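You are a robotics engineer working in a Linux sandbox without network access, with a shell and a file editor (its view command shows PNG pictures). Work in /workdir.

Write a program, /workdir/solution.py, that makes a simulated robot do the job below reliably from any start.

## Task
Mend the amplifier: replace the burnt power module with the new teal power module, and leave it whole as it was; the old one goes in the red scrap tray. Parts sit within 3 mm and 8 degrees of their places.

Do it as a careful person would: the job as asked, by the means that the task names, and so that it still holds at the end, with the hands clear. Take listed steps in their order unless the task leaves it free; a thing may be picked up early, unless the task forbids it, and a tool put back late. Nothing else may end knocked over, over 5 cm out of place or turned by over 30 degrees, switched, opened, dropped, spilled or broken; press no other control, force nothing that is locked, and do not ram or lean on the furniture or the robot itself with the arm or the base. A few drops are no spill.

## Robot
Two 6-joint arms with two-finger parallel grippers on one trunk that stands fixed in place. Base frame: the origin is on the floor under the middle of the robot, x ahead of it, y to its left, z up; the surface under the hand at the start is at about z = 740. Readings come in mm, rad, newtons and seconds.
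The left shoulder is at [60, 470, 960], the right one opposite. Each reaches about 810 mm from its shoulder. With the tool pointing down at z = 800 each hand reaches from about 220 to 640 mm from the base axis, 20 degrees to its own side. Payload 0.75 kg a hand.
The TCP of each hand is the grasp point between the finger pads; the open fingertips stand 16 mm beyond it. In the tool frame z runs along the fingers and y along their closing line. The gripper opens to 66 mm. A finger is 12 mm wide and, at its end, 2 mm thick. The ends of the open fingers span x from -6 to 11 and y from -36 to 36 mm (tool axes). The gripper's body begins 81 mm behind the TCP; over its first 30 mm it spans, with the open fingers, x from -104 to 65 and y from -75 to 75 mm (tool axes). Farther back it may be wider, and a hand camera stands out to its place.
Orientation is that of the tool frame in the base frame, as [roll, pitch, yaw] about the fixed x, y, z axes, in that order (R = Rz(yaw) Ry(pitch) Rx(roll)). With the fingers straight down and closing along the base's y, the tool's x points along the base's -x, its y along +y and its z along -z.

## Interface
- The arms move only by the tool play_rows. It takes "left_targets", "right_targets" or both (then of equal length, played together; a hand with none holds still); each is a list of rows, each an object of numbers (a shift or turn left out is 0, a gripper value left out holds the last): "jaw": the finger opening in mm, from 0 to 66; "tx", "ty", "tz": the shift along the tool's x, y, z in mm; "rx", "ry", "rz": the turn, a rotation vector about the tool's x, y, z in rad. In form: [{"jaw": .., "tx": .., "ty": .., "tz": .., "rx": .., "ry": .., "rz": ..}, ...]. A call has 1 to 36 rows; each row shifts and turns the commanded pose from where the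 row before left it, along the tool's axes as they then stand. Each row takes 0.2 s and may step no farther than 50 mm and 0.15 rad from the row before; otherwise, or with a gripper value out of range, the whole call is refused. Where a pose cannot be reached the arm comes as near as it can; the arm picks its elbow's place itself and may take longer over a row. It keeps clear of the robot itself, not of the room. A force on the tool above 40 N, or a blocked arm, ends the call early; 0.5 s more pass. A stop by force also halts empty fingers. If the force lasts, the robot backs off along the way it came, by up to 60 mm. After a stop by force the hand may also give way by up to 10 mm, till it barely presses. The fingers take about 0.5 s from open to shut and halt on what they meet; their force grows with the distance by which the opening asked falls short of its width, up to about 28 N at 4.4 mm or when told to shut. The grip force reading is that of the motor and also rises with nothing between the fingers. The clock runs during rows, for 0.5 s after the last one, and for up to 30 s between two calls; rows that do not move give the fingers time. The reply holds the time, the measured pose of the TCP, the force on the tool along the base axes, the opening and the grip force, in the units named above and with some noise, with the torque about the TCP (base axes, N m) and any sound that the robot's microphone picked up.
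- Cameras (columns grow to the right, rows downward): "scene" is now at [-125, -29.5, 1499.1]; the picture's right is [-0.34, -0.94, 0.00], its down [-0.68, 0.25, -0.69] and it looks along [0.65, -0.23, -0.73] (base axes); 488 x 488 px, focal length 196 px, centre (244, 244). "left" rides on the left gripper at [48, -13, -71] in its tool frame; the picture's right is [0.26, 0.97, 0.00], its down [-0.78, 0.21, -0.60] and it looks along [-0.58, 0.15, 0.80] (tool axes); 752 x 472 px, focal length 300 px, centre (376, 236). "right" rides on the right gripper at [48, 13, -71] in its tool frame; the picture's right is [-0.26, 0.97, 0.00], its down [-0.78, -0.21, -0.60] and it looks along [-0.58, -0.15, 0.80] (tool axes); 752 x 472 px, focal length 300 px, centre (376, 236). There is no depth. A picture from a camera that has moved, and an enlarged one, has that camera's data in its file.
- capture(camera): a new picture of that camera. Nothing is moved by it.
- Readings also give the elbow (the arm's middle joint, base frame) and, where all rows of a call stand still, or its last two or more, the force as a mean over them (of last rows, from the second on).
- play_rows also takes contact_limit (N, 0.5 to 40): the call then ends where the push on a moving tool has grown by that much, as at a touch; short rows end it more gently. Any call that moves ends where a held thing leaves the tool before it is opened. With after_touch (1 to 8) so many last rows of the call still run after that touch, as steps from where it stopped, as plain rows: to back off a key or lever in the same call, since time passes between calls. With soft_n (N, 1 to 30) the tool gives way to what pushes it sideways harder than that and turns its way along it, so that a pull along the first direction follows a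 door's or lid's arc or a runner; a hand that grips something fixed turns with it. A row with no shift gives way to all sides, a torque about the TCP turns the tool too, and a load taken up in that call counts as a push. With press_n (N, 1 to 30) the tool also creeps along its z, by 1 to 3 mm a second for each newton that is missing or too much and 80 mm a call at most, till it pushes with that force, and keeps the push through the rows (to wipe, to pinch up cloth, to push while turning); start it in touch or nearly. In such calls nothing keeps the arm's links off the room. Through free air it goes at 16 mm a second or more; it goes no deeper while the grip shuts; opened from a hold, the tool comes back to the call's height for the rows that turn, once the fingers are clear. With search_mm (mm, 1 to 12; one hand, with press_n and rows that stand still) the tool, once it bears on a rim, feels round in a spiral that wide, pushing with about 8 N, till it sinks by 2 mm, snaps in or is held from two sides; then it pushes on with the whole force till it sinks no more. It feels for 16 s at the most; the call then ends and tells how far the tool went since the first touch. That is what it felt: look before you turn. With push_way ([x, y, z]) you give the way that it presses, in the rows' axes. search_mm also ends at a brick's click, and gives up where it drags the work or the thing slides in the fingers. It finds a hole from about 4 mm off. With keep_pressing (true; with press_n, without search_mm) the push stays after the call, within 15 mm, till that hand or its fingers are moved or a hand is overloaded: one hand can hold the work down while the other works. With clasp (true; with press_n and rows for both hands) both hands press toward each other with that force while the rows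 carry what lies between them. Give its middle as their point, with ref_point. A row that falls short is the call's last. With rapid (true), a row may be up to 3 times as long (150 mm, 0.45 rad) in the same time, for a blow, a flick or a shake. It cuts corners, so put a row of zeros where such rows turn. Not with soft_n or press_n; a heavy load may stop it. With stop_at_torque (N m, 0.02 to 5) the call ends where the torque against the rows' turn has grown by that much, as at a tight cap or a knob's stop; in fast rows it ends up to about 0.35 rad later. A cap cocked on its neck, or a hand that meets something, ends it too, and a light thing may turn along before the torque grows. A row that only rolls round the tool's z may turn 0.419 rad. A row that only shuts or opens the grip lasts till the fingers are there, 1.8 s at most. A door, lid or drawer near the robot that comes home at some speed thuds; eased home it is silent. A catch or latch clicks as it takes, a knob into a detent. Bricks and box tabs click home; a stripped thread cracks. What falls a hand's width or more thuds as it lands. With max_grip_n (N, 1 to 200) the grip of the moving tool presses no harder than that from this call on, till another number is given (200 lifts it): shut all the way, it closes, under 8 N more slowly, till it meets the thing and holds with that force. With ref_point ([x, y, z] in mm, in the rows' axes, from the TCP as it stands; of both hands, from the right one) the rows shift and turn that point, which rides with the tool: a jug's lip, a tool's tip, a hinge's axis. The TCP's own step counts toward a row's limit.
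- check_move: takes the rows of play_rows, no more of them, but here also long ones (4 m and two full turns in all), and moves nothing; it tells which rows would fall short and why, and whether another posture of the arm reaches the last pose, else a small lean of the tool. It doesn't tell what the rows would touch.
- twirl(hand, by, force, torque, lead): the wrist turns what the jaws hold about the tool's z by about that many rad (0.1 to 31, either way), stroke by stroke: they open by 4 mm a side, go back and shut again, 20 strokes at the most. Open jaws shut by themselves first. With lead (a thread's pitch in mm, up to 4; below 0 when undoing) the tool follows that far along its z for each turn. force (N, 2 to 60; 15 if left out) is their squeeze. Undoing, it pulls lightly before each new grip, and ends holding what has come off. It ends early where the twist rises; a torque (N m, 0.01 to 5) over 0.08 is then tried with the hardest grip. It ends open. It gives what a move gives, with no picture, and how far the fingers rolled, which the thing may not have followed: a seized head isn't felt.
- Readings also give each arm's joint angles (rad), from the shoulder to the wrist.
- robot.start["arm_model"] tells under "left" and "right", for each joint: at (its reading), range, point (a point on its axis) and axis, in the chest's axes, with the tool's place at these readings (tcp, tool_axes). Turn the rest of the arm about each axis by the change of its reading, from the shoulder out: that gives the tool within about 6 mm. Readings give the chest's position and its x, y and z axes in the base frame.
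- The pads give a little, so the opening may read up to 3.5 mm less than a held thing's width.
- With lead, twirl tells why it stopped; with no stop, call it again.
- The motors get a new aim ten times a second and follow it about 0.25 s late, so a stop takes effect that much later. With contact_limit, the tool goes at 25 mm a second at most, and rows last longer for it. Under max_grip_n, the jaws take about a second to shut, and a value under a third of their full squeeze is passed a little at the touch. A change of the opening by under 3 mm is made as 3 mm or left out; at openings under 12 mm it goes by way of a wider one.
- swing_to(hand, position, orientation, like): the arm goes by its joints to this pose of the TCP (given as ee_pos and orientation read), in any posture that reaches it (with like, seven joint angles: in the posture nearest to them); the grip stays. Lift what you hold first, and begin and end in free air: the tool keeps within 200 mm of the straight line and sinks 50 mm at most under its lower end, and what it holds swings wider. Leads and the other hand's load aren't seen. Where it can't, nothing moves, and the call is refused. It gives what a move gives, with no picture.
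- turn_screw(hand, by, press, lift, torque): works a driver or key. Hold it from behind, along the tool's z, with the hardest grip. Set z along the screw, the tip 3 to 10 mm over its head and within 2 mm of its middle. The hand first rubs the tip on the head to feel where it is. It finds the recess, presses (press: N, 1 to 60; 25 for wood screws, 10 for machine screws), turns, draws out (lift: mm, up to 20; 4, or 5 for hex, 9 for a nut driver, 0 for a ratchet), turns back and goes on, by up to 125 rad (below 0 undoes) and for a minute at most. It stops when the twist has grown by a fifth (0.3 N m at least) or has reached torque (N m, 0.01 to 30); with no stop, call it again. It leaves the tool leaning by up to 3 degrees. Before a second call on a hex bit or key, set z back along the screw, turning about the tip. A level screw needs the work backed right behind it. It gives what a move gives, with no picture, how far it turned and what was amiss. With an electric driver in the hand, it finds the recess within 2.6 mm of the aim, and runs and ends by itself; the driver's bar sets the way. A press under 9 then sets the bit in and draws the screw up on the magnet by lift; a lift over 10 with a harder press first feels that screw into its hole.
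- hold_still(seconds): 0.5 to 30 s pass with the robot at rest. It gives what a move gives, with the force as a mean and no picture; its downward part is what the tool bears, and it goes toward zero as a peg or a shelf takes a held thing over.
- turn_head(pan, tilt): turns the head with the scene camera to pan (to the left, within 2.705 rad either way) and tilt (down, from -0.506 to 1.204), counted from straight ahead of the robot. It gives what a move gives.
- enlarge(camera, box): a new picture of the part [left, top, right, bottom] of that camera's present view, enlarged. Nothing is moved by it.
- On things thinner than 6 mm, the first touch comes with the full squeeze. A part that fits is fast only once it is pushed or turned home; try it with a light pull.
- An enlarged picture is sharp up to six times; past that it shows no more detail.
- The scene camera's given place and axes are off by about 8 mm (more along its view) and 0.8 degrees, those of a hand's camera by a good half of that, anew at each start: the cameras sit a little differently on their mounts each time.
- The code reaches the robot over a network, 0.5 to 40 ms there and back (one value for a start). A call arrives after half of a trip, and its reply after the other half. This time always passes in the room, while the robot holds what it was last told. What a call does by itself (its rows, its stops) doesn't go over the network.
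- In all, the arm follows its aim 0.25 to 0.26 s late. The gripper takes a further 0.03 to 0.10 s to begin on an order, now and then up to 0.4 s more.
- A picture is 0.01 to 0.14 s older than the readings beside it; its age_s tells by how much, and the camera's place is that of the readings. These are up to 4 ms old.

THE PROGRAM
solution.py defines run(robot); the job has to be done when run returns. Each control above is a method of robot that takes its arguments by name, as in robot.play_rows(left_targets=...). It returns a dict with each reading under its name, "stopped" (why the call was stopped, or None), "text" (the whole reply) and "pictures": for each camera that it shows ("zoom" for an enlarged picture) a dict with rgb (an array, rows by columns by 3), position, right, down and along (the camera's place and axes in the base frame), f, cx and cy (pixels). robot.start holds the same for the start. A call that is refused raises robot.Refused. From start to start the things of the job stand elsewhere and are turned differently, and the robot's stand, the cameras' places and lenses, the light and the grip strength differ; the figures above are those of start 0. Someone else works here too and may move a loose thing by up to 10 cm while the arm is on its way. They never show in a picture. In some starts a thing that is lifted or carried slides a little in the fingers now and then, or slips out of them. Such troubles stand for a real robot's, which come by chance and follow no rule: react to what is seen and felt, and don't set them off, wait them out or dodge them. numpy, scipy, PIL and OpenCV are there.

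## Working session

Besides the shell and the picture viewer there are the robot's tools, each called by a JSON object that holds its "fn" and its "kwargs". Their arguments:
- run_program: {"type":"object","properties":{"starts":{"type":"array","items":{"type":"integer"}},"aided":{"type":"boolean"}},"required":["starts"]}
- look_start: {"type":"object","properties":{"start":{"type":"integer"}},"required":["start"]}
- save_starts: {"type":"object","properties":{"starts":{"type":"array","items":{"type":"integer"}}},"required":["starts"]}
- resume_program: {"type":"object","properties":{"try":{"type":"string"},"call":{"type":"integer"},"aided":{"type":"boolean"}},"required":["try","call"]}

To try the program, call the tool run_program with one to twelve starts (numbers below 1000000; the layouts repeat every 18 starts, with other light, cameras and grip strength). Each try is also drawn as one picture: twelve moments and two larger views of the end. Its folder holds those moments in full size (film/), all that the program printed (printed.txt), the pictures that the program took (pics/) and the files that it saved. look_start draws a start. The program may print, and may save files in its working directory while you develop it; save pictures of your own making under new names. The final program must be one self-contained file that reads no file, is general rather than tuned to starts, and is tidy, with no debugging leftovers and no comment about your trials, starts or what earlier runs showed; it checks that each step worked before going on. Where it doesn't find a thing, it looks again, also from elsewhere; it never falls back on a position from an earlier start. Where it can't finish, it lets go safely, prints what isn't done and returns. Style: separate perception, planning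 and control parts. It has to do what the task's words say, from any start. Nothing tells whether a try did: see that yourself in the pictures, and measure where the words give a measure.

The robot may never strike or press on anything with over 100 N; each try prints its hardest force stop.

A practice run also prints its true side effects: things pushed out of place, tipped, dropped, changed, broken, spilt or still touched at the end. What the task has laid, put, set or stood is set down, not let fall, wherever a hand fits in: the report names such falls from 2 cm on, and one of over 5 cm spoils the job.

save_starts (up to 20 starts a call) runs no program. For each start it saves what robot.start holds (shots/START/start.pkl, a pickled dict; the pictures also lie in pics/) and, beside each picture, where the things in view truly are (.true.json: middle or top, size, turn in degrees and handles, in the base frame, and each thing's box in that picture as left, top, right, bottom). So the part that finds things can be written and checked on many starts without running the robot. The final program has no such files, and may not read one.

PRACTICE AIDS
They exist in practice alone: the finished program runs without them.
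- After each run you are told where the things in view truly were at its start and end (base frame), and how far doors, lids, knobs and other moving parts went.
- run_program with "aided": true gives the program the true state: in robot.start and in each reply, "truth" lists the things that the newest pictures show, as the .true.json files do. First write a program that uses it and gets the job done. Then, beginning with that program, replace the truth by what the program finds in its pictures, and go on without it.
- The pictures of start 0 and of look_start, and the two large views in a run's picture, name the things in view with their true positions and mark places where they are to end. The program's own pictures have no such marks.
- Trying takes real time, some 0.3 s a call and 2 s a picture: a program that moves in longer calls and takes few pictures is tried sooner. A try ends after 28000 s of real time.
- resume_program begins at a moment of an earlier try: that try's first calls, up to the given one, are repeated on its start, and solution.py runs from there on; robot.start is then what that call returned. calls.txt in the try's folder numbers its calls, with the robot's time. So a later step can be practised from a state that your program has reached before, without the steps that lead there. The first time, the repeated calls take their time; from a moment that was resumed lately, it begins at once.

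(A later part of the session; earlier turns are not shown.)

```bash
cd /workdir; cat src/80_job*
```

```text
# ---------------------------------------------------------------------------
# Control: the job
# ---------------------------------------------------------------------------

ROUNDS = 12     # of looking and acting, for each step
UNMOVED = spread(0.4, 0.1)      # how far the case may seem to be from where it was just measured
LEFT_REST = pointing_down((280, 300, 1000), 0)
LEFT_LOOKOUTS = [pointing_down(place, 0) for place in ((330, 300, 900), (330, 200, 940))]
RIGHT_LOOKOUTS = [pointing_down(place, 0) for place in ((300, -480, 920), (330, -400, 900))]
SURVEY = [pointing_down(place, yaw) for place, yaw in (((290, -250, 980), 20), ((380, -480, 960), 90), ((300, -470, 960), 0))]
# Tool poses in the amplifier's frame, from which each arm's joints are calibrated
RIGHT_STATIONS = [pointing_down((-100, 10, 110), 0), pointing_down((-60, -90, 100), 45),
                  pointing_down((0, -140, 100), 90), pointing_down((0, -50, 70), 90)]
LEFT_STATIONS = [pointing_down((-30, 100, 100), -70), pointing_down((-10, 70, 60), -90, -15),
                 pointing_down((-75, 40, 80), -10), pointing_down((-10, 90, 60), -90, -30)]
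# The left hand's shut fingertips on the transformer; the two hands lean away from each other
BRACE = pointing_down((0, 46, -18.3), -90, -42) @ pose((-8.4, 0, -16.6))
BRACE_WAIT = shifted(BRACE, (0, 70, 80))
UNPLUGGING = grasp_of(OLD, OLD.holds[0], flip=180, lean=15, spare=14)


class Job:
    """Each step looks, and tells if its goal is met; if not, it acts once."""

    def __init__(self, robot):
        self.robot, self.room, self.head = robot, Room(), Head(robot)
        self.left, self.right = Hand(robot, "left", self.room), Hand(robot, "right", self.room)
        self.snapped = set()
        self.setbacks = 0       # in the present step; they make the hand look from other sides
        self.braced = None      # the case as the left hand sees it, while that hand is at it
        self.steps = [("find the amplifier", self.get_ready),
                      ("take off the lid", lambda: self.set_aside(LID)),
                      ("take off the heat sink", lambda: self.set_aside(SINK)),
                      ("put the burnt module in the scrap tray", self.scrap),
                      ("fit the new module", lambda: self.fit(NEW)),
                      ("refit the heat sink", lambda: self.fit(SINK)),
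                      ("refit the lid", lambda: self.fit(LID))]

    def run(self):
        while self.steps and self.persist(*self.steps[0]):
            self.steps.pop(0)
        self.persist("draw the hands back", self.withdraw)
        print("Not done: " + "; ".join(name for name, _ in self.steps) if self.steps else "The amplifier is mended.")

    def persist(self, name, step):
        troubled, self.setbacks = False, 0
        for _ in range(ROUNDS):
            try:
                if troubled:
                    self.recover()
                troubled = False
                if step():
                    return True
            except (Trouble, self.robot.Refused) as trouble:
                print(f"{name}: {trouble}")
                troubled, self.setbacks = True, self.setbacks + 1
        return False

    # Steps

    def get_ready(self):
        for hand, rest in ((self.left, LEFT_REST), (self.right, RIGHT_LOOKOUTS[0])):
            hand.arm.anchor()
            hand.arm.glide(rest)
        view = self.head.look()
        rough = next((at for at in view.places(LID) if at[2, 3] > RIM), None)
        self.calibrate_camera(self.right, RIGHT_LOOKOUTS)
        if rough is None:
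            raise Trouble("the amplifier is not seen")
        self.room.poses.update({LID: rough, CASE: rough @ inverse(LID.seated(np.eye(4)))})
        self.room.update(LID, self.right.calibrate_joints(LID, rough, self.varied(RIGHT_STATIONS)))
        case = self.room.poses[CASE]
        self.room.poses.update({part: part.seated(case) for part in (SINK, OLD)})
        self.head.correct(rough, self.room.poses[LID])
        view.place = self.head.place
        self.head.map_mat(view)
        view.hide(self.room.poses)
        for thing in (TRAY, NEW, CARRIER):
            for at in itertools.islice(view.places(thing), 1):
                self.room.poses[thing] = at
                view.hide({thing: at})
        foot = view.backdrop(((case[0, 3] + 70, -540), (case[0, 3] + 380, 240)))
        if foot:
            self.room.add_backdrop(*foot)
        return True

    def set_aside(self, part):
        self.observe(part)
        if self.room.is_aside(part):
            return True
        self.pick(part)
        self.park()

    def scrap(self):
        hand, room = self.right, self.room
        case = room.poses[CASE]
        if room.is_home(OLD):
            self.prepare_brace()
        self.observe(OLD)
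        if not room.is_home(OLD):
            self.end_brace()
            self.look_round(OLD)
            if TRAY in room.poses and room.is_in(OLD, TRAY):
                return True
        elif self.braced is None or not is_near(case, room.poses[CASE], 6, 4):
            raise Trouble("the amplifier has been moved")
        self.pick(OLD)
        floor = raised(self.observe(TRAY), -TRAY_DEPTH)
        at = hand.first_reachable(resting_on(floor @ flat(0, 0, 0, k * np.pi / 4), hand.grasp) for k in (0, -1, -2, 1))
        hand.travel(raised(at, 45) @ inverse(hand.grip))
        hand.check_grip()
        hand.confirm(TRAY)
        hand.lower_onto(at)

    def fit(self, part):
        if part in self.snapped:
            self.observe(part)
            if self.room.is_home(part, 0.7 * part.entry):
                return True
            self.snapped.remove(part)
        ready = part is not LID or self.room.is_aside(LID)
        if ready:
            self.gauge_case(part)
        self.observe(part)
        if part is NEW:
            self.look_round(part)
        self.pick(part)
        seat = plan_seat(self.room, self.right.chain, part, self.right.grasp)
        if ready and seat is not None:
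            self.seat(part, seat)
        else:
            self.park()

    def withdraw(self):
        self.recover()
        self.right.travel(RIGHT_LOOKOUTS[0])
        return True

    # Looking

    def varied(self, stations):
        """After a setback, the same stations a little to one side."""
        angle = 2.4 * self.setbacks
        return [shifted(station, np.array([np.cos(angle), np.sin(angle), 1]) * 15 * (angle > 0)) for station in stations]

    def calibrate_camera(self, hand, lookouts):
        for lookout in lookouts:
            hand.travel(lookout)
            if hand.calibrate_camera():
                return
        raise Trouble("the fingers are not seen")

    def guesses(self, thing):
        """Where to look for a thing: where it was, where the head sees it, in the case, where the hand sees it."""
        if thing in self.room.poses:
            yield self.room.poses[thing]
        self.right.travel(RIGHT_LOOKOUTS[0])
        view = self.head.look()
        view.hide(self.room.poses, but=thing)
        yield from itertools.islice(view.places(thing), 5)
        if thing in PARTS:
            yield thing.seated(self.room.poses[CASE])
        for station in SURVEY:
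            self.right.travel(station)
            yield from itertools.islice(self.right.look(thing).places(thing), 2)

    def observe(self, thing):
        """Go and measure where a thing is."""
        hand, room, tried = self.right, self.room, []
        if thing in PARTS and thing is not LID and room.is_home(thing):
            self.observe(CASE)
            with contextlib.suppress(Trouble):
                return hand.confirm(thing)
        for guess in self.guesses(thing):
            if any(is_near(guess, other, 35, 180) for other in tried):
                continue
            tried.append(guess)
            at = self.measure(thing, guess)
            if at is not None:
                room.update(thing, twin_near(at, guess))
                return room.poses[thing]
        raise Trouble(f"{thing.name} is not found")

    def measure(self, thing, guess):
        """Look round a guessed pose, from up to three sides; gives the thing's pose or None."""
        hand, room, views = self.right, self.room, []
        viewpoints = collections.deque(plan_viewpoints(room, hand.chain, hand.points, guess, 10 + thing.half[1] / 2))
        viewpoints.rotate(-(self.setbacks // 2) * (thing in PARTS))
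        for viewpoint in itertools.islice(filter(hand.can_go, viewpoints), 3):
            hand.travel(viewpoint)
            views.append(hand.look(thing))
            fit = views[-1].best_fit(thing, guess)
            if fit and is_plain(fit, guess) and (thing not in PARTS or room.can_lie(thing, fit.pose)):
                return fit.pose
            if fit and thing not in PARTS:
                guess = fit.pose
        if not views or thing not in PARTS:
            return None
        scored = tumbled_poses(thing, views, guess[:3, 3], room.backdrops)
        return confirmed_pose(thing, views, [(at, score) for at, score in scored if room.can_lie(thing, at)])

    def look_round(self, thing):
        """Note where the thing's neighbours are now."""
        here = self.room.poses[thing]
        for other in (TRAY, CARRIER):
            was = self.room.poses.get(other, flat(*here[:2, 3], other.levels[0]))
            if np.linalg.norm((was - here)[:2, 3]) < 120 + other.half[1]:
                at = self.right.look(other).spot(other, was)
                if at is not None and not is_near(at, was, 10, 5):
                    self.room.update(other, level(at))

    def gauge_case(self, part):
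        """A part in the hand hides much of the case, so measure that beforehand; for the lid,
        which hides it all, from where the hand will then be."""
        hand, case = self.right, self.observe(CASE)
        if part is LID:
            grasp = hand.choose_grasp(LID)
            seat = plan_seat(self.room, hand.chain, LID, grasp)
            if seat is not None:
                hand.travel(raised(case @ seat @ grasp.tool, 12))
                hand.confirm(CASE, slack=UNMOVED)

    # Handling

    def pick(self, part):
        hand, plugged = self.right, self.room.is_home(part)
        try:
            grasp = UNPLUGGING if self.braced is not None else hand.choose_grasp(part)
        except Trouble:
            if not plugged:
                hand.drag(*plan_drag(self.room, hand.chain, part))
            raise
        hand.close_on(part, grasp)
        start = hand.arm.tool
        if self.braced is not None:
            self.brace()
            hand.unplug(57)
            self.end_brace()
        elif plugged:
            hand.unplug()
        hand.lift(start)

    def park(self):
        """Set the held part down on bare mat, or else where it was taken."""
        hand = self.right
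        self.head.map_mat(self.head.look())
        places = plan_parking(self.room, hand.chain, hand.held, hand.grasp, self.head.grid, self.head.bare)
        at = hand.first_reachable(itertools.chain(places, [hand.origin]))
        hand.travel(raised(at, 25) @ inverse(hand.grip))
        hand.check_grip()
        hand.lower_onto(at)

    def seat(self, part, seat):
        hand, room = self.right, self.room

        def goal(above):
            return raised(room.poses[CASE] @ seat, part.entry + above) @ inverse(hand.grip)

        for _ in range(2):
            hand.travel(goal(25))
            for above, within in ((20, FAIR), (8, FINE)):
                hand.arm.glide(goal(above), pace=8)
                hand.arm.settle(goal(above), within)
                hand.check_grip()
                if part is not LID and above > 10:
                    hand.confirm(CASE, slack=UNMOVED)
            hand.arm.settle(goal(7))
            if hand.push_home(room.poses[CASE] @ seat):
                self.snapped.add(part)
                hand.let_go()
                room.poses[part] = room.poses[CASE] @ seat
                return
            hand.arm.relax()
            hand.unplug()
        raise Trouble(f"{part.name} does not go home")

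    def prepare_brace(self):
        self.right.travel(RIGHT_LOOKOUTS[0])
        self.calibrate_camera(self.left, LEFT_LOOKOUTS)
        self.braced = self.left.calibrate_joints(CASE, self.room.poses[CASE], self.varied(LEFT_STATIONS))
        self.left.arm.glide(self.braced @ BRACE_WAIT)
        self.left.arm.jaws(0)

    def brace(self):
        arm, goal = self.left.arm, self.braced @ BRACE
        arm.glide(raised(goal, 30), pace=15)
        arm.settle(raised(goal, 30), FAIR)
        arm.glide(raised(goal, 5), pace=6)
        for force in (2, 6, 12, 18):
            arm.lean(goal, -force)
        if abs(arm.tool[2, 3] - goal[2, 3]) > 9:
            raise Trouble("the left hand does not find the transformer")

    def end_brace(self):
        if self.braced is not None:
            arm = self.left.arm
            arm.relax()
            arm.glide(raised(arm.tool, 25), self.braced @ BRACE_WAIT, pace=15)
            arm.glide(LEFT_REST)
            self.braced = None

    def recover(self):
        """Get both hands empty and into free air."""
        hand = self.right
        if hand.is_holding and is_near(hand.load, hand.held.seated(self.room.poses[CASE]), 8, 8):
            hand.let_go()
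        self.end_brace()
        if hand.is_holding:
            hand.arm.glide(cruising(self.room, hand.points, hand.arm.tool), pace=10)
            hand.arm.anchor()
            with contextlib.suppress(Trouble):
                self.park()
        if hand.is_holding:
            hand.set_down()
        elif hand.held:
            self.room.poses[hand.held] = flat(*hand.load[:2, 3], hand.held.levels[0], yaw_of(hand.load))
            hand.held = None
        if hand.grasp:
            hand.back_off()
        hand.arm.glide(cruising(self.room, hand.points, hand.arm.tool))
        hand.arm.anchor()
        hand.arm.jaws(66)


def run(robot):
    Job(robot).run()
```

```bash
cd /workdir; cat src/00* src/10* src/30* src/35*; cat dev/t78.py
```

```text
"""Mends the amplifier: lid and heat sink off, burnt module into the scrap tray, new module in,
heat sink and lid back on. The right hand does the work; the left holds the case down."""
import collections
import contextlib
import dataclasses
import functools
import itertools

import cv2
import numpy as np
from scipy.optimize import least_squares
from scipy.spatial import ConvexHull
from scipy.spatial.transform import Rotation


# ---------------------------------------------------------------------------
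# Geometry helpers (mm and rad; a pose is a 4 x 4 matrix)
# ---------------------------------------------------------------------------

EX, EY, EZ = np.eye(3)


def unit(v):
    v = np.asarray(v, float)
    return v / np.maximum(np.linalg.norm(v, axis=-1, keepdims=True), 1e-9)


def pose(shift=(0, 0, 0), turn=(0, 0, 0)):
    """The pose with this shift and this rotation vector."""
    out = np.eye(4)
    out[:3, :3] = cv2.Rodrigues(np.asarray(turn, float))[0]
    out[:3, 3] = shift
    return out


def many_poses(shifts, turns):
    out = np.tile(np.eye(4), (len(turns), 1, 1))
    out[:, :3, :3], out[:, :3, 3] = turns.as_matrix(), shifts
    return out


def flat(x, y, z, yaw=0.0):
    return pose((x, y, z), (0, 0, yaw))


def inverse(t):
    out = np.eye(4)
    out[:3, :3] = t[:3, :3].T
    out[:3, 3] = -t[:3, :3].T @ t[:3, 3]
    return out


def carry(t, points):
    return np.asarray(points, float) @ t[:3, :3].T + t[:3, 3]


def turn_of(t):
    return Rotation.from_matrix(t[:3, :3]).as_rotvec()


def six(t):
    return np.r_[t[:3, 3], turn_of(t)]


def gap(goal, now):
    """Shift and turn from one pose to another, along the outer frame's axes."""
    return np.r_[goal[:3, 3] - now[:3, 3], turn_of(goal @ inverse(now))]


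def yaw_of(t):
    return float(np.arctan2(t[1, 0] - t[0, 1], t[0, 0] + t[1, 1]))


def tilt_of(t):
    return float(np.arccos(np.clip(t[2, 2], -1, 1)))


def level(t):
    return flat(*t[:3, 3], yaw_of(t))


def twins(t):
    """The two poses that look alike for a thing that fits either way round."""
    return t, t @ flat(0, 0, 0, np.pi)


def twin_near(t, other):
    return min(twins(t), key=lambda twin: np.linalg.norm(turn_of(inverse(other) @ twin)))


def is_near(t, other, mm, degrees):
    change = six(inverse(other) @ twin_near(t, other))
    return np.linalg.norm(change[:3]) < mm and np.linalg.norm(change[3:]) < np.radians(degrees)


def raised(t, by):
    return shifted(t, EZ * by)


def wrap(angle, period=2 * np.pi):
    return (angle + period / 2) % period - period / 2


def shifted(t, by):
    """The same pose, moved along the outer frame's axes."""
    out = t.copy()
    out[:3, 3] += by
    return out


def spread(shift_mm, turn_deg):
    """Six standard deviations of a pose."""
    return np.r_[np.broadcast_to(shift_mm, 3), np.radians(np.broadcast_to(turn_deg, 3))].astype(float)


def corners(low, high):
    return np.array(list(itertools.product(*zip(low, high))), float)


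def between(start, end, count):
    """Evenly spaced poses on the straight way from one pose to another, the last one included."""
    turn = turn_of(inverse(start) @ end)
    return [shifted(start @ pose(turn=turn * k / count), (end - start)[:3, 3] * k / count) for k in range(1, count + 1)]


# ---------------------------------------------------------------------------
# Perception: the shapes of the things
# ---------------------------------------------------------------------------

BODY, PLUG = ((-16, -22, -13.3), (16, 22, -0.3)), ((-4, -11.9, -20.3), (4, 11.9, -13.3))     # of a module


def finger_shape(opening):
    """The fingers in the tool's frame: their outlines as the hand camera sees them."""
    shape = Shape(1.5)
    for s in (-1, 1):
        tip, ridge, near, far, heel = (np.array([x, s * (y + opening / 2), z]) for x, y, z in (
            (8.55, 3.4, 12.4), (13.4, 13.35, -11), (4.8, 0, 16), (-2.1, 0, 16), (-18.65, 4.6, -30)))
        shape.line(tip, ridge, s * EY + EZ, -BRIGHT)
        shape.line(near, far, -s * EY, -BRIGHT)
        shape.line(far + 0.05 * (heel - far), heel, -s * EY, -BRIGHT)
    return shape


@functools.lru_cache(maxsize=None)
def finger_solids(opening):
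    blade = [(8.4, -0.6, 16.6), (8.4, 2.8, 16.6), (-2.7, -0.6, 16.6), (-2.7, 2.8, 16.6),
             (16, 3, -20), (16, 18, -20), (-34, 6.5, -70), (-34, 30, -70), (16, 30, -70), (16, 6.5, -70)]
    knuckle = [(x, y, z) for y in (6, 30) for x, z in ((12, -22), (19, -28), (24, -35), (26, -44), (24, -70), (0, -70))]
    return [Solid([(x, s * (y + opening / 2), z) for x, y, z in part]) for s in (-1, 1) for part in (blade, knuckle)]


def lid_shape():
    """Origin: the middle of the lid's top face."""
    shape = Shape(3)
    for s in (-1, 1):
        shape.line((s * 60, -81, 0), (s * 60, 81, 0), s * EX, BLUE, -s * EX)
        shape.line((-53, s * 88.1, 0), (53, s * 88.1, 0), s * EY, BLUE, -s * EY)
        shape.line((s * 59.6, -81, 0), (s * 59.6, 81, 0), s * EX, BRIGHT, s * EX)
        shape.line((-53, s * 87.4, 0), (53, s * 87.4, 0), s * EY, BRIGHT, s * EY)
        for k, e in itertools.product(range(6), (-1, 1)):
            y = s * (47.95 + 6 * k)
            shape.line((e * 42.1, y - 0.8, 0.47), (e * 42.1, y + 0.8, 0.47), e * EX, -BRIGHT)
            if k in (0, 5):
                shape.line((-40, y + e * 1.5, 0.47), (40, y + e * 1.5, 0.47), e * EY, -BRIGHT)
        shape.line((s * 7, -32, 22.8), (s * 7, 32, 22.8), s * EX + EZ / 2, -BRIGHT, -s * EX + EZ / 4)
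        shape.line((-4.5, s * 35.7, 23.5), (4.5, s * 35.7, 23.5), s * EY, -BRIGHT, -s * EY)
        shape.line((-5, s * 33.9, 0), (5, s * 33.9, 0), s * EY, -BRIGHT, s * EY)
    shape.solids = [block((-6, -35, 15), (6, 35, 22)), block((-5.5, 26, 0), (5.5, 33.5, 15)),
                    block((-5.5, -33.5, 0), (5.5, -26, 15))]
    return shape


def case_shape():
    """The open amplifier. Origin: the middle of its rim."""
    shape = Shape(3)
    for s in (-1, 1):
        shape.line((s * 60, -81, 0), (s * 60, 81, 0), s * EX, BLUE, -s * EX)
        shape.line((-53, s * 88, 0), (53, s * 88, 0), s * EY, BLUE, -s * EY)
        shape.line((s * 59.75, -81, 0), (s * 59.75, 81, 0), s * EX, ANY, s * EX)
        shape.line((-53, s * 87.65, 0), (53, s * 87.65, 0), s * EY, BRIGHT, s * EY)
        shape.line((s * 57, -80, 0), (s * 57, 80, 0), -s * EX, BRIGHT)
        shape.line((-52, s * 85, 0), (52, s * 85, 0), -s * EY, BRIGHT)
    return shape


def sink_shape():
    """Origin: the middle of the heat sink's underside. It mirrors what is round it."""
    shape = Shape(1.0, echoes=(6.3 * EX, -6.3 * EX))
    for s in (-1, 1):
        side, end = s * EX - EZ, s * EY - EZ
        shape.line((-18.5, s * 38.1, 4), (18.5, s * 38.1, 4), s * EY, ANY)
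        shape.line((-18.5, s * 38, 0), (18.5, s * 38, 0), s * EY, ANY, end)
        shape.line((s * 20, -36.5, 0), (s * 20, 36.5, 0), -EZ, ANY, side)
        shape.line((s * 19.85, -21, 20), (s * 19.85, 21, 20), s * EX, ANY, -s * EX)
        shape.line((s * 19.85, -21, 20), (s * 19.85, 21, 20), EZ, ANY, side)
        for e in (-1, 1):
            shape.line((e * 20.05, s * 24, 4), (e * 20.05, s * 36.5, 4), e * EX, ANY)
            shape.line((s * 19.85, e * 23, 5), (s * 19.85, e * 23, 19), e * EY, ANY, side)
            shape.circle((0, s * 31.1, 2 + 2 * e), 2.7, ANY)
    shape.step = 7
    for s, k in itertools.product((-1, 1), range(-3, 4)):
        shape.line((6.29 * k + s * 0.95, -21, 20), (6.29 * k + s * 0.95, 21, 20), s * EX, ANY, EZ)
    shape.solids = [block((-19.9, -22.9, 4), (19.9, 22.9, 19.5)), block((-19.4, -37.4, 0.6), (19.4, 37.4, 3.4))]
    return shape


def new_module_shape():
    """Origin: the middle of the white label on top."""
    shape = Shape(1.2)
    for s in (-1, 1):
        for colour, way in ((-TEAL, 1), (ANY, -1)):     # at a slant the teal border behind the label is hidden
            shape.line((s * 15, -19.5, 0), (s * 15, 19.5, 0), s * EX, colour, way * (s * EX + 1.2 * EZ))
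            shape.line((-13.5, s * 21, 0), (13.5, s * 21, 0), s * EY, colour, way * (s * EY + 1.2 * EZ))
        shape.line((s * 16, -20, -12.3), (s * 16, 20, -12.3), -EZ, TEAL, s * EX)
        shape.line((-14, s * 22, -12.3), (14, s * 22, -12.3), -EZ, TEAL, s * EY)
    return shape


def old_module_shape():
    """Origin: the middle of the scorched label on top."""
    shape = Shape(1.2)
    shape.rectangle(15, 21, 0, BRIGHT, 1.5)
    return shape


def fallen_module_shape(colour):
    """A module seen from the side or from below."""
    shape = Outline(1.2)
    shape.box(*BODY, 1.0, colour)
    shape.step = 0.7
    shape.box(*PLUG, 0.4, -BRIGHT)
    return shape


def skin_shape():
    """Points on a module's faces, at which its colour is read."""
    shape = Shape(2)
    shape.rectangle(13, 19, 0, ANY)
    shape.rectangle(13, 19, -13.3, ANY)
    shape.rectangle(16, 22, -6, ANY, 14)
    shape.solids = [block(np.add(BODY[0], 0.1), np.subtract(BODY[1], 0.1))]
    return shape


def tray_shape():
    """The tray's outline on the mat. Origin: the middle of its rim."""
    shape = Shape(3)
    for s, (z, near) in itertools.product((-1, 1), ((0, -1), (-25, 1))):
        down = EZ * (z < 0)
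        shape.line((s * 50, -48, z), (s * 50, 48, z), s * EX - down, RED, near * s * EX)
        shape.line((-38, s * 60, z), (38, s * 60, z), s * EY - down, RED, near * s * EY)
    return shape


def carrier_shape():
    """Origin: the middle of its top."""
    shape = Shape(3)
    shape.rectangle(28, 35, 0, GREY, 7)
    return shape


TABLE, RIM = 740.0, 800.0       # heights of the table and of the open case
PALE = (0.18, 0.17, 0.09)       # the tint of white and grey things


def tipped(axis, degrees, middle=-6.7):
    """A thing turned about a point of its z axis; by default, the middle of a module's body."""
    return flat(0, 0, middle) @ pose(turn=axis * np.radians(degrees)) @ flat(0, 0, -middle)


@dataclasses.dataclass(frozen=True, eq=False)
class Hold:
    """Where fingers from above can take a thing that lies in a certain way."""
    yaw: float              # 90 closes across the thing, 0 along it
    width: float
    height: float           # of the finger pads
    lie: np.ndarray = dataclasses.field(default_factory=pose)


@dataclasses.dataclass(frozen=True, eq=False)
class Thing:
    """What a thing looks like and how it is handled. Its x runs across it, its y along it."""
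    name: str
    shape: Shape
    half: tuple             # of its outline from above
    height: float           # of its origin above what it stands on
    boxes: tuple            # its body, as (low, high) corners
    tints: tuple = ()       # log(red / green) and log(blue / green) less the mat's, and their spread
    fallen: Shape = None    # how a module looks from the side or from below
    seat: tuple = None      # where its origin belongs in the case
    entry: float = 0.0      # how far above that it first meets its seat
    holds: tuple = ()       # the first is the one in which it is seated

    def solids(self):
        return [block(np.add(low, 0.6), np.subtract(high, 0.6)) for low, high in self.boxes]

    def corners(self):
        return np.vstack([corners(*box) for box in self.boxes])

    @property
    def is_module(self):
        return self.fallen is not None

    @property
    def levels(self):
        """The heights at which its origin is looked for: on the table and at its seat."""
        heights = [TABLE + self.height] + ([RIM + self.seat[2]] if self.seat else [])
        return heights if np.ptp(heights) > 20 else heights[:1]

    def shape_from(self, eye):
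        """The shape that it shows to a camera at this place in its frame."""
        return self.fallen if self.is_module and unit(eye)[2] < 0.35 else self.shape

    def seated(self, case, above=0.0):
        return case @ flat(*np.add(self.seat, EZ * above))


def open_box(half_x, half_y, depth, wall, floor):
    low, high = np.array([-half_x, -half_y, -depth]), np.array([half_x, half_y, 0])
    return ((low, (half_x, half_y, floor - depth)), (low, (wall - half_x, half_y, 0)), (low, (half_x, wall - half_y, 0)),
            ((half_x - wall, -half_y, -depth), high), ((-half_x, half_y - wall, -depth), high))


MODULE = dict(half=(16, 22), height=20.3, boxes=(BODY, PLUG), seat=(0, -28, -27.4), entry=8, holds=(
    Hold(90, 32, -6), Hold(0, 44, -6),
    *(Hold(*how, tipped(EY, 180)) for how in ((0, 44, 0), (90, 32, 0), (0, 24, 8.5))),
    *(Hold(*how, tipped(EY, side)) for how in ((0, 44, -6), (90, 13, 7)) for side in (90, -90)),
    *(Hold(90, 32, -6, tipped(EX, side)) for side in (90, -90))))
NEW = Thing("the new module", new_module_shape(), tints=(PALE, (-0.8, 0.15, 0.4)), fallen=fallen_module_shape(TEAL), **MODULE)
OLD = Thing("the burnt module", old_module_shape(), tints=(PALE, (0.42, -0.02, 0.2)), fallen=fallen_module_shape(ANY), **MODULE)
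SINK = Thing("the heat sink", sink_shape(), (20, 38), 0, (((-20, -38, 0), (20, 38, 4)), ((-20, -23, 0), (20, 23, 20))),
             ((*PALE[:2], 0.2),), seat=(0, -28, -27.6), entry=10,
             holds=(Hold(90, 40, 12.5), Hold(0, 46, 15), *(Hold(0, 46, 24, tipped(EY, side, 14)) for side in (90, -90)),
                    *(Hold(90, 40, 27, tipped(EX, side, 12)) for side in (90, -90)),
                    *(Hold(90, 40, 5, tipped(EX, 180, 5) @ flat(0, end, 0)) for end in (15, -15))))
LID = Thing("the lid", lid_shape(), (60, 88), 8.4, (((-60, -88, -8.4), (60, 88, 0)), ((-7, -36, 0), (7, 36, 24))),
            ((0.05, 0.32, 0.1),), seat=(0, 0, 2.0), entry=6, holds=(Hold(90, 14, 12.5),))
CASE = Thing("the amplifier", case_shape(), (60, 88), 60, (
    *open_box(60, 88, 60, 3, 10),
    ((-42, 30, -50), (42, 77, -19)), ((-73, -80, -45), (-60, 80, -15)),                     # transformer, knobs
    ((-3, -62, -50), (3, -56, -28)), ((-3, 0, -50), (3, 6, -28)), ((-7, -43, -50), (7, -13, -40))))     # posts, socket
TRAY_DEPTH = 22
TRAY = Thing("the scrap tray", tray_shape(), (50, 60), 26, open_box(50, 60, 26, 5, 4), ((1.3, 0, 0.4),))
CARRIER = Thing("the carrier", carrier_shape(), (28, 35), 12, (((-28, -35, -12), (28, 35, 0)),), (PALE,))
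from dl import *
for c,g in sorted(grasps_of(SINK),key=lambda o:o[0]):
    if g.opening-g.width==14 and tilt_of(g.tool@DOWN)>0.9 and tilt_of(g.rest)<1.2:
        t=g.rest@g.tool; print('%.0f'%c,'tool z in sink',g.tool[:3,2].round(2),'at',g.tool[:3,3].round(),'rest tilt %.0f lean %.0f low %.0f'%(np.degrees(tilt_of(g.rest)),np.degrees(tilt_of(t@DOWN)),carry(t,hand_points(54))[:,2].min()))
```

```bash
cd /workdir; cat src/40* src/42* src/45*
```

```text
# ---------------------------------------------------------------------------
# Perception: finding things
# ---------------------------------------------------------------------------

CELL = 2.5                  # of top views
PAPER = (0.2, 0.12, 0.11)   # its tint
SURE, CERTAIN = 0.7, 0.88   # shares of a model's edges that are seen
SKIN = skin_shape()
BENCH = ((200, -630), (660, 170))   # where things may lie
REACH = 140                         # how far round a guessed place a thing is looked for


def tints(rgb):
    log = np.log(rgb + 8.0)
    return log[..., [0, 2]] - log[..., 1:2]


def likeness(thing, colours):
    """From 0 to 1, how well these tints suit the thing; if it has none of its own, any but the mat's do."""
    likes = [np.exp(-0.5 * (np.linalg.norm(colours - tint[:2], axis=-1) / tint[2]) ** 4) for tint in thing.tints]
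    return np.max(likes, 0) if likes else np.linalg.norm(colours, axis=-1) > 0.15


def mat_tint(picture):
    """The commonest tint of a picture's lighter parts."""
    green = picture.plain[..., 1]
    values = tints(picture.plain)[green > 0.6 * np.percentile(green, 80)]
    counts, reds, blues = np.histogram2d(*values.T, bins=60, range=[(-0.7, 0.5), (-0.9, 0.3)])
    red, blue = np.unravel_index(cv2.GaussianBlur(counts, (0, 0), 1).argmax(), counts.shape)
    return np.median(values[np.abs(values - (reds[red], blues[blue])).max(1) < 0.07], 0)


@functools.lru_cache(maxsize=None)
def outline_kernel(half_x, half_y, yaw):
    """Rewards the inside of a turned rectangle and punishes a band round it."""
    reach = int((np.hypot(half_x, half_y) + 12) / CELL)
    x, y = np.mgrid[-reach:reach + 1, -reach:reach + 1] * CELL
    out = np.maximum(abs(x * np.cos(yaw) + y * np.sin(yaw)) - half_x, abs(y * np.cos(yaw) - x * np.sin(yaw)) - half_y)
    inside, band = out < 0, (out > 1) & (out < 10)
    return (inside / inside.sum() - band / band.sum()).astype(np.float32)


class View:
    """A picture, its camera's pose in the room, the mat's tint in it, and what hides parts of it."""

    def __init__(self, picture, place, mat, screens=()):
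        self.picture, self.place, self.mat, self.screens = picture, place, mat, list(screens)

    def hide(self, poses, but=None):
        """Let the things in these poses hide what is behind them."""
        self.screens += [(thing.solids, inverse(self.place) @ at) for thing, at in poses.items() if thing is not but]

    def locate(self, thing, guess, slack, trust=None):
        """Fit a thing near a guessed pose in the room, which may be off by `slack`."""
        prior = inverse(self.place) @ guess
        pixels = self.picture.f * slack[0] / max(np.linalg.norm(prior[:3, 3]), 50)
        blur = int(np.clip(round(pixels / 4), 2, 6))
        trust = 2 * slack if trust is None else trust
        shape = thing.shape_from(inverse(prior)[:3, 3])
        fit = search(self.picture, shape, prior @ scatter(slack, 2500), trust, self.screens, blur)
        fit.pose = self.place @ fit.seen
        if thing.is_module and not self.has_colour(thing, fit.seen):
            fit.share = 0.0
        in_view = fit.count / max(1, len(shape.visible(fit.seen)))
        fit.sure = fit.share > SURE and in_view > 0.2
        fit.clear = fit.sure and in_view > 0.45
        fit.certain = fit.clear and fit.share > CERTAIN
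        fit.rank = fit.share + fit.sure + fit.clear * (1.2 if shape is thing.fallen else 1)
        return fit

    def has_colour(self, module, seen):
        """Tells the modules apart: the burnt one is brown all over, the new one nowhere."""
        pixels = self.picture.project(carry(seen, SKIN.visible(seen, self.screens)[:, 0]))
        colours = tints(sample(self.picture.plain, pixels)) - self.mat
        return 2 * np.sum((colours[:, 0] - colours[:, 1] > 0.17) == (module is OLD)) > len(pixels)

    def tints(self, rgb):
        """Less the mat's; glare counts as white."""
        return np.where((rgb[..., :1] > 245) & (rgb[..., 1:2] > 200), PALE[:2], tints(rgb) - self.mat)

    def top_view(self, height, area):
        """A grid over an area of a level plane: its points, their tints, and which of them are in view."""
        (x0, y0), (x1, y1) = area
        x, y = np.mgrid[x0:x1:CELL, y0:y1:CELL]
        points = np.stack([x, y, np.full_like(x, height)], -1)
        local = carry(inverse(self.place), points)
        pixels = self.picture.project(local)
        seen = self.picture.inside(pixels, 1) & (local[..., 2] > 10)
        for solids, at in self.screens:
            for solid in solids:
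                seen &= ~solid.hides(inverse(at)[:3, 3], carry(inverse(at), local))
        return points, self.tints(sample(cv2.GaussianBlur(self.picture.plain, (0, 0), 0.8), pixels)), seen

    def candidates(self, thing, height, area, count):
        """Level poses at which the colours match the thing's outline, the likeliest first."""
        border = np.hypot(*thing.half) + 10
        points, colours, seen = self.top_view(height, (np.subtract(area[0], border), np.add(area[1], border)))
        like = np.where(seen, likeness(thing, colours), 0.3).astype(np.float32)
        yaws = np.radians(np.arange(-90, 90, 7.5))
        scores = np.array([cv2.filter2D(like, -1, outline_kernel(*thing.half, yaw)) for yaw in yaws])
        best = scores.max(0) * np.all((points[..., :2] > area[0]) & (points[..., :2] < area[1]), -1)
        for _ in range(count):
            cell = np.unravel_index(best.argmax(), best.shape)
            if best[cell] < 0.25:
                return
            yield flat(*points[cell], yaws[scores[(slice(None), *cell)].argmax()])
            best[np.linalg.norm(points - points[cell], axis=-1) < 1.5 * min(thing.half)] = 0

    def sightings(self, thing, area):
        """Fits of the upright thing wherever in this area the colours suggest it, the best first."""
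        fits = []
        for height in thing.levels:
            for guess in self.candidates(thing, height, area, 5):
                fit = self.locate(thing, guess, spread((5, 5, 4), (1.5, 1.5, 5)), spread((15, 15, 12), (3, 3, 15)))
                if abs(fit.pose[2, 3] - height) < 0.08 * np.linalg.norm(fit.seen[:3, 3]) + 10:
                    fit.level = height
                    fits.append(fit)
                    if fit.certain:
                        break
        return sorted(fits, key=lambda fit: -fit.rank)

    def places(self, thing):
        """Rough places of the thing anywhere on the bench, with the height taken as known; the likeliest first."""
        eye = self.place[:3, 3]
        for fit in self.sightings(thing, BENCH):
            ray = fit.pose[:3, 3] - eye
            yield flat(*(eye + ray * (fit.level - eye[2]) / ray[2]), wrap(yaw_of(fit.pose), np.pi))

    def best_fit(self, thing, guess, reach=REACH, slack=None):
        """A sure fit of the thing at the guessed pose, else round it; None if there is none."""
        if slack is None:
            slack = spread(3, (1.5, 1.5, 3)) if thing.seat else spread((3, 3, 0.7), (0.25, 0.25, 3))
        fits = [self.locate(thing, guess, slack, 3 * slack)]
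        if reach and not fits[0].certain:
            fits += self.sightings(thing, (guess[:2, 3] - reach, guess[:2, 3] + reach))
        return max((fit for fit in fits if fit.sure), key=lambda fit: fit.rank, default=None)

    def spot(self, thing, guess, reach=REACH, slack=None):
        """The pose of that fit, the same way round as the guess."""
        fit = self.best_fit(thing, guess, reach, slack)
        return fit and twin_near(fit.pose, guess)

    def bare_mat(self):
        """A grid over the bench: where it shows bare mat, and where the dark grey robot is in the way."""
        points, colours, seen = self.top_view(TABLE, BENCH)
        colours = cv2.medianBlur(colours.astype(np.float32), 3)
        bare = seen & (np.linalg.norm(colours, axis=-1) < 0.13)
        light = sample(self.picture.plain[..., 1], self.picture.project(carry(inverse(self.place), points)))
        robot = (np.linalg.norm(colours - PALE[:2], axis=-1) < 0.12) & (light < 0.65 * np.median(light[bare]))
        robot = cv2.morphologyEx(robot.astype(np.uint8), cv2.MORPH_OPEN, np.ones((3, 3)))
        return points, bare, cv2.dilate(robot, np.ones((9, 9))) > 0

    def backdrop(self, area):
        """The two ends of the foot of a large pale thing that stands behind the work, if there is one."""
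        points, colours, seen = self.top_view(TABLE, area)
        pale = seen & (np.linalg.norm(colours - PAPER[:2], axis=-1) < PAPER[2])
        _, labels, stats, _ = cv2.connectedComponentsWithStats(pale.astype(np.uint8))
        far = [k for k in np.unique(labels[-12:]) if k and stats[k, cv2.CC_STAT_WIDTH] * CELL > 120]
        if not far:
            return None
        cells = points[np.isin(labels, far)][:, :2]
        hull = ConvexHull(cells)
        ends = cells[hull.simplices[hull.equations[:, 0] < -0.8]]
        lengths = np.linalg.norm(ends[:, 0] - ends[:, 1], axis=1)
        if not len(ends) or lengths.max() < 60:
            return None
        first, last = sorted(ends[lengths.argmax()], key=lambda end: end[1])
        along = unit(last - first)
        front = cells[(cells - first) @ (along[1], -along[0]) < 25]
        return first + along * ((front - first) @ along).min(), first + along * ((front - first) @ along).max()


def is_plain(fit, guess):
    """Whether one view is enough: the fit is clear, and two of certain, level and as expected."""
    return fit.clear and sum(map(int, (fit.certain, tilt_of(fit.pose) < 0.08, is_near(fit.pose, guess, 15, 10)))) >= 2
# ---------------------------------------------------------------------------
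# Perception: finding a part that has tumbled
# ---------------------------------------------------------------------------

TURNS = Rotation.random(200, random_state=0)
SIDES = -TURNS.as_matrix()[:, 2]    # the side that each of these turns shows to a camera
FAR = 2000.0
# Rounds of the search: the pictures' blur, the size of a step in mm, and how many poses are kept
STAGES = ((6, 4, 900), (6, 3, 600), (4, 3, 400), (4, 2, 300), (3, 2, 200), (3, 1.5, 150),
          (2, 1, 100), (2, 1, 80), (1.5, 0.7, 60), (1.5, 0.5, 50))


@functools.lru_cache(maxsize=None)
def aspects(thing):
    """For each side of a thing: points on the edges that it shows, with their directions, and points on its faces."""
    inner = np.random.default_rng(0).uniform(thing.corners.min(0), thing.corners.max(0), (500, 3))
    inner = inner[np.any([solid.hides(FAR * EZ, inner) & solid.hides(-FAR * EZ, inner) for solid in thing.solids], 0)][:24]
    edges, faces = [], []
    for side, seen in zip(SIDES, many_poses(170 * EZ, TURNS)):
        rows, eye = thing.shape_from(side).visible(seen), 300 * side
        edges.append(rows[np.linspace(0, len(rows) - 1, 64).astype(int), :2])
        faces.append(eye + (inner - eye) * np.min([solid.entry(eye, inner) for solid in thing.solids], 0)[:, None])
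    return np.array(edges, np.float32), np.array(faces, np.float32)


class Clues:
    """What a view tells of any pose of a part: do edges run as its own would, and has its top the right colour?"""

    def __init__(self, view, thing, backdrops):
        self.view, self.thing, self.maps = view, thing, {}
        behind = self.depths([([block(*box)], inverse(view.place) @ at) for at, box in backdrops])
        self.depth = np.minimum(self.depths(view.screens), behind)
        self.like = np.where(behind < FAR, -0.1, likeness(thing, view.tints(view.picture.plain)) - 0.4).astype(np.float32)
        down, right = np.gradient(view.picture.blurred(0.8), axis=(0, 1))
        self.grain = self.capped(np.dstack([(right ** 2 - down ** 2).mean(-1), (2 * right * down).mean(-1)]), 0.0025)

    @staticmethod
    def capped(field, knee):
        return field / (np.linalg.norm(field, axis=-1, keepdims=True) + knee)

    def depths(self, screens):
        """For each pixel, how far off the nearest of these screens is."""
        picture = self.view.picture
        ends = FAR * picture.rays(np.dstack(np.meshgrid(*(np.arange(1.5, size, 3) for size in picture.size))))
        share = np.ones(ends.shape[:2], np.float32)
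        for solids, at in screens:
            for solid in solids:
                share = np.minimum(share, solid.entry(inverse(at)[:3, 3], carry(inverse(at), ends)))
        return cv2.resize(FAR * share.astype(np.float32), picture.size.tolist(), interpolation=cv2.INTER_NEAREST)

    def read(self, points, blur):
        """Likeness and grain (the edges' direction, as a doubled angle) at these points; less where few are in view."""
        if blur not in self.maps:
            grain = self.capped(cv2.GaussianBlur(self.grain, (0, 0), blur), 0.3 / blur)
            self.maps[blur] = np.dstack([self.depth, cv2.GaussianBlur(self.like, (0, 0), blur / 2), grain])
        pixels = self.view.picture.project(points)
        values = sample(self.maps[blur], pixels)
        shown = self.view.picture.inside(pixels) & (points[..., 2] > 15) & (points[..., 2] < values[..., 0] + 3)
        return np.moveaxis(values[..., 1:], -1, 0) * shown / (0.3 + 0.7 * shown.mean(1, keepdims=True))

    def scores(self, poses, blur, edges=True):
        seen = (inverse(self.view.place) @ poses).astype(np.float32)
        turn, shift = np.swapaxes(seen[:, :3, :3], 1, 2), seen[:, None, :3, 3]
        outlines, faces = aspects(self.thing)
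        score = 0.8 * self.read(faces[(poses[:, 2, :3] @ SIDES.T).argmax(1)] @ turn + shift, blur)[0].mean(1)
        if edges:
            rows = outlines[((turn @ seen[:, :3, 3:])[..., 0] @ SIDES.T).argmin(1)]
            points, along = rows[:, :, 0] @ turn + shift, rows[:, :, 1] @ turn
            x, y = np.moveaxis(unit(along[..., :2] * points[..., 2:] - points[..., :2] * along[..., 2:]), -1, 0)
            _, straight, slanting = self.read(points, blur)
            score += np.mean(straight * (y * y - x * x) - slanting * 2 * x * y, 1)
        return score


def heights(thing, poses):
    """How far above the table the thing's lowest corner is in each of these poses."""
    return (poses[:, 2, :3] @ thing.corners.T).min(1) + poses[:, 2, 3] - TABLE


def random_lies(thing, middle, count):
    """Poses round a place: on any face, level or leaning, on the table or above it."""
    draw = np.random.default_rng(0)
    faces = np.radians([(0, 0, 0), (0, 90, 0), (90, 0, 0), (180, 0, 0)])[:1 if thing is LID else 4]
    lean = draw.normal(size=(count, 3)) * (0.4, 0.4, 0) * (draw.random((count, 1)) < 0.7)
    yaw = np.outer(draw.uniform(0, 2 * np.pi, count), EZ)
    lean, yaw, face = map(Rotation.from_rotvec, (lean, yaw, draw.choice(faces, count)))
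    poses = many_poses(middle + draw.uniform(-REACH, REACH, (count, 3)), lean * yaw * face)
    poses[:, 2, 3] += np.maximum(draw.uniform(-50, 65, count), 0) - heights(thing, poses)
    return poses


def tumbled_poses(thing, views, middle, backdrops):
    """Poses round a place that suit all the views, with their scores, the best first.
    The best of many random poses climb towards better ones."""
    clues = [Clues(view, thing, backdrops) for view in views]

    def scores(poses, blur, edges=True):
        parts = np.array_split(poses, len(poses) // 2000 + 1)
        seen = np.concatenate([np.mean([clue.scores(part, blur, edges) for clue in clues], 0) for part in parts])
        return seen + 0.03 * np.minimum(heights(thing, poses) + 2, 0)

    poses = random_lies(thing, middle, 300000)
    for edges, keep in ((False, 10000), (True, 1800)):
        poses = poses[np.argsort(-scores(poses, 6, edges))[:keep]]
    pivot, size = pose(thing.corners.mean(0)), np.hypot(*thing.half)
    for seed, (blur, step, keep) in enumerate(STAGES):
        moves = pivot @ scatter(spread(0.8 * step, np.degrees(step / size)), 20000 // len(poses), seed) @ inverse(pivot)
        merits = scores((poses[:, None] @ moves).reshape(-1, 4, 4), blur).reshape(len(poses), -1)
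        order = np.argsort(-merits.max(1))
        poses, merits = (poses @ moves[merits.argmax(1)])[order], merits.max(1)[order]
        cells = np.c_[(poses @ pivot)[:, :3, 3], size * poses[:, :3, 2], size * np.abs(poses[:, :3, 1])] // 10
        distinct = np.sort(np.unique(cells, axis=0, return_index=True)[1])[:keep]
        poses, merits = poses[distinct], merits[distinct]
    return list(zip(poses, merits))


def confirmed_pose(thing, views, scored):
    """Of the best few of these poses, the one that the views bear out best, closely fitted; None if they bear out none."""
    best, most = None, 0
    for at, score in scored[:10]:
        fits = [view.locate(thing, at, spread(2, 2)) for view in views]
        fits = [fit for fit in fits if fit.sure and is_near(fit.pose, at, 6, 10)]
        support = score + 0.1 * sum(fit.share for fit in fits)
        if any(fit.clear for fit in fits) and score > scored[0][1] - 0.15 and support > most:
            best, most = max(fits, key=Fit.merit).pose, support
    return best
# ---------------------------------------------------------------------------
# Perception: the cameras
# ---------------------------------------------------------------------------

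def frame_round(lens, points):
    """The box of the picture that holds these points, or None if it is nearly the whole."""
    pixels = np.clip(lens.project(points), 0, lens.size)
    part = max((np.ptp(pixels, axis=0) / lens.size).max(), 0.2)
    if part > 0.8:
        return None
    half = part * lens.size / 2
    middle = np.clip((pixels.min(0) + pixels.max(0)) / 2, half, lens.size - half)
    return [int(round(v)) for v in (*(middle - half), *(middle + half))]


class Camera:
    def __init__(self, robot, name):
        self.robot, self.name = robot, name
        self.lens = Picture(robot.start["pictures"][name])

    def picture(self, place, points=None):
        """A new picture; enlarged round these points in the room, if any are given."""
        box = None if points is None else frame_round(self.lens, carry(inverse(place), points))
        if box is None:
            return Picture(self.robot.capture(camera=self.name)["pictures"][self.name])
        return Picture(self.robot.enlarge(camera=self.name, box=box)["pictures"]["zoom"])


class Head(Camera):
    """The scene camera: it sees the whole bench, but roughly."""

    def __init__(self, robot):
        super().__init__(robot, "scene")
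        self.place = self.lens.pose
        self.grid, self.bare = None, False

    def look(self):
        (x0, y0), (x1, y1) = BENCH
        picture = self.picture(self.place, corners((x0 - 20, y0 - 10, TABLE), (x1 + 20, y1 + 10, TABLE)))
        return View(picture, self.place, mat_tint(picture))

    def map_mat(self, view):
        """Note where the mat is bare; what the robot hides stays as it was last seen."""
        self.grid, bare, hidden = view.bare_mat()
        self.bare = bare | (hidden & self.bare)

    def correct(self, seen, true):
        self.place = shifted(self.place, (true - seen)[:3, 3] * (1, 1, 0))


class Eye(Camera):
    """The camera on a hand. Its place on the hand is measured on the fingers' outlines."""

    def __init__(self, robot, arm):
        super().__init__(robot, arm.side)
        self.arm = arm
        self.mount = inverse(arm.read_pose) @ self.lens.pose
        self.mats = [mat_tint(self.lens)]

    def look(self, points=None):
        place = self.arm.tool @ self.mount
        fingers = (finger_solids(round(self.arm.opening)), inverse(self.mount))
        picture = self.picture(place, points)
        if picture.f == self.lens.f:
            self.mats.append(mat_tint(picture))
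        return View(picture, place, np.median(self.mats, 0), [fingers])

    def fit_mount(self, views):
        """Takes (picture, opening) pairs; tells whether the fingers were seen in them."""
        given, views = inverse(self.mount), [(picture, finger_shape(opening)) for picture, opening in views]
        rough = search(*views[-1], given @ scatter(spread(5, 0.3), 4000), spread(10, 0.5), blur=5)
        fit = refine(views, rough.seen, given, spread(4, 0.3), reaches=(5, 3, 3, 2))
        if fit.share > SURE:
            self.mount = inverse(fit.seen)
        return fit.share > SURE


def fit_offsets(chain, sightings, height):
    """From sightings (read angles, pose in the tool's frame) of one thing that lies level at a
    known height: the joints' offsets, the thing's pose, and the worst miss in mm.
    A sighting that does not go with the others is left out."""
    def misses(x):
        gaps = [gap(flat(x[6], x[7], height, x[8]), chain.forward(angles + x[:6])[0] @ seen) for angles, seen in sightings]
        return np.r_[(np.array(gaps) / spread(0.6, 0.2)).ravel(), x[:6] / np.radians([0.3, 1.5, 2, 3, 3, 3])]

    first = chain.forward(sightings[0][0])[0] @ sightings[0][1]
    start = np.r_[np.zeros(6), first[:2, 3], yaw_of(first)]
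    best = least_squares(misses, start, loss="soft_l1", f_scale=2.0, x_scale=[0.01] * 6 + [1, 1, 0.01])
    miss = 0.6 * np.abs(best.fun[:-6]).max()
    if miss > 2 and len(sightings) > 3:
        subsets = itertools.combinations(sightings, len(sightings) - 1)
        return min((fit_offsets(chain, subset, height) for subset in subsets), key=lambda fit: fit[2])
    return best.x[:6], flat(best.x[6], best.x[7], height, best.x[8]), miss
```

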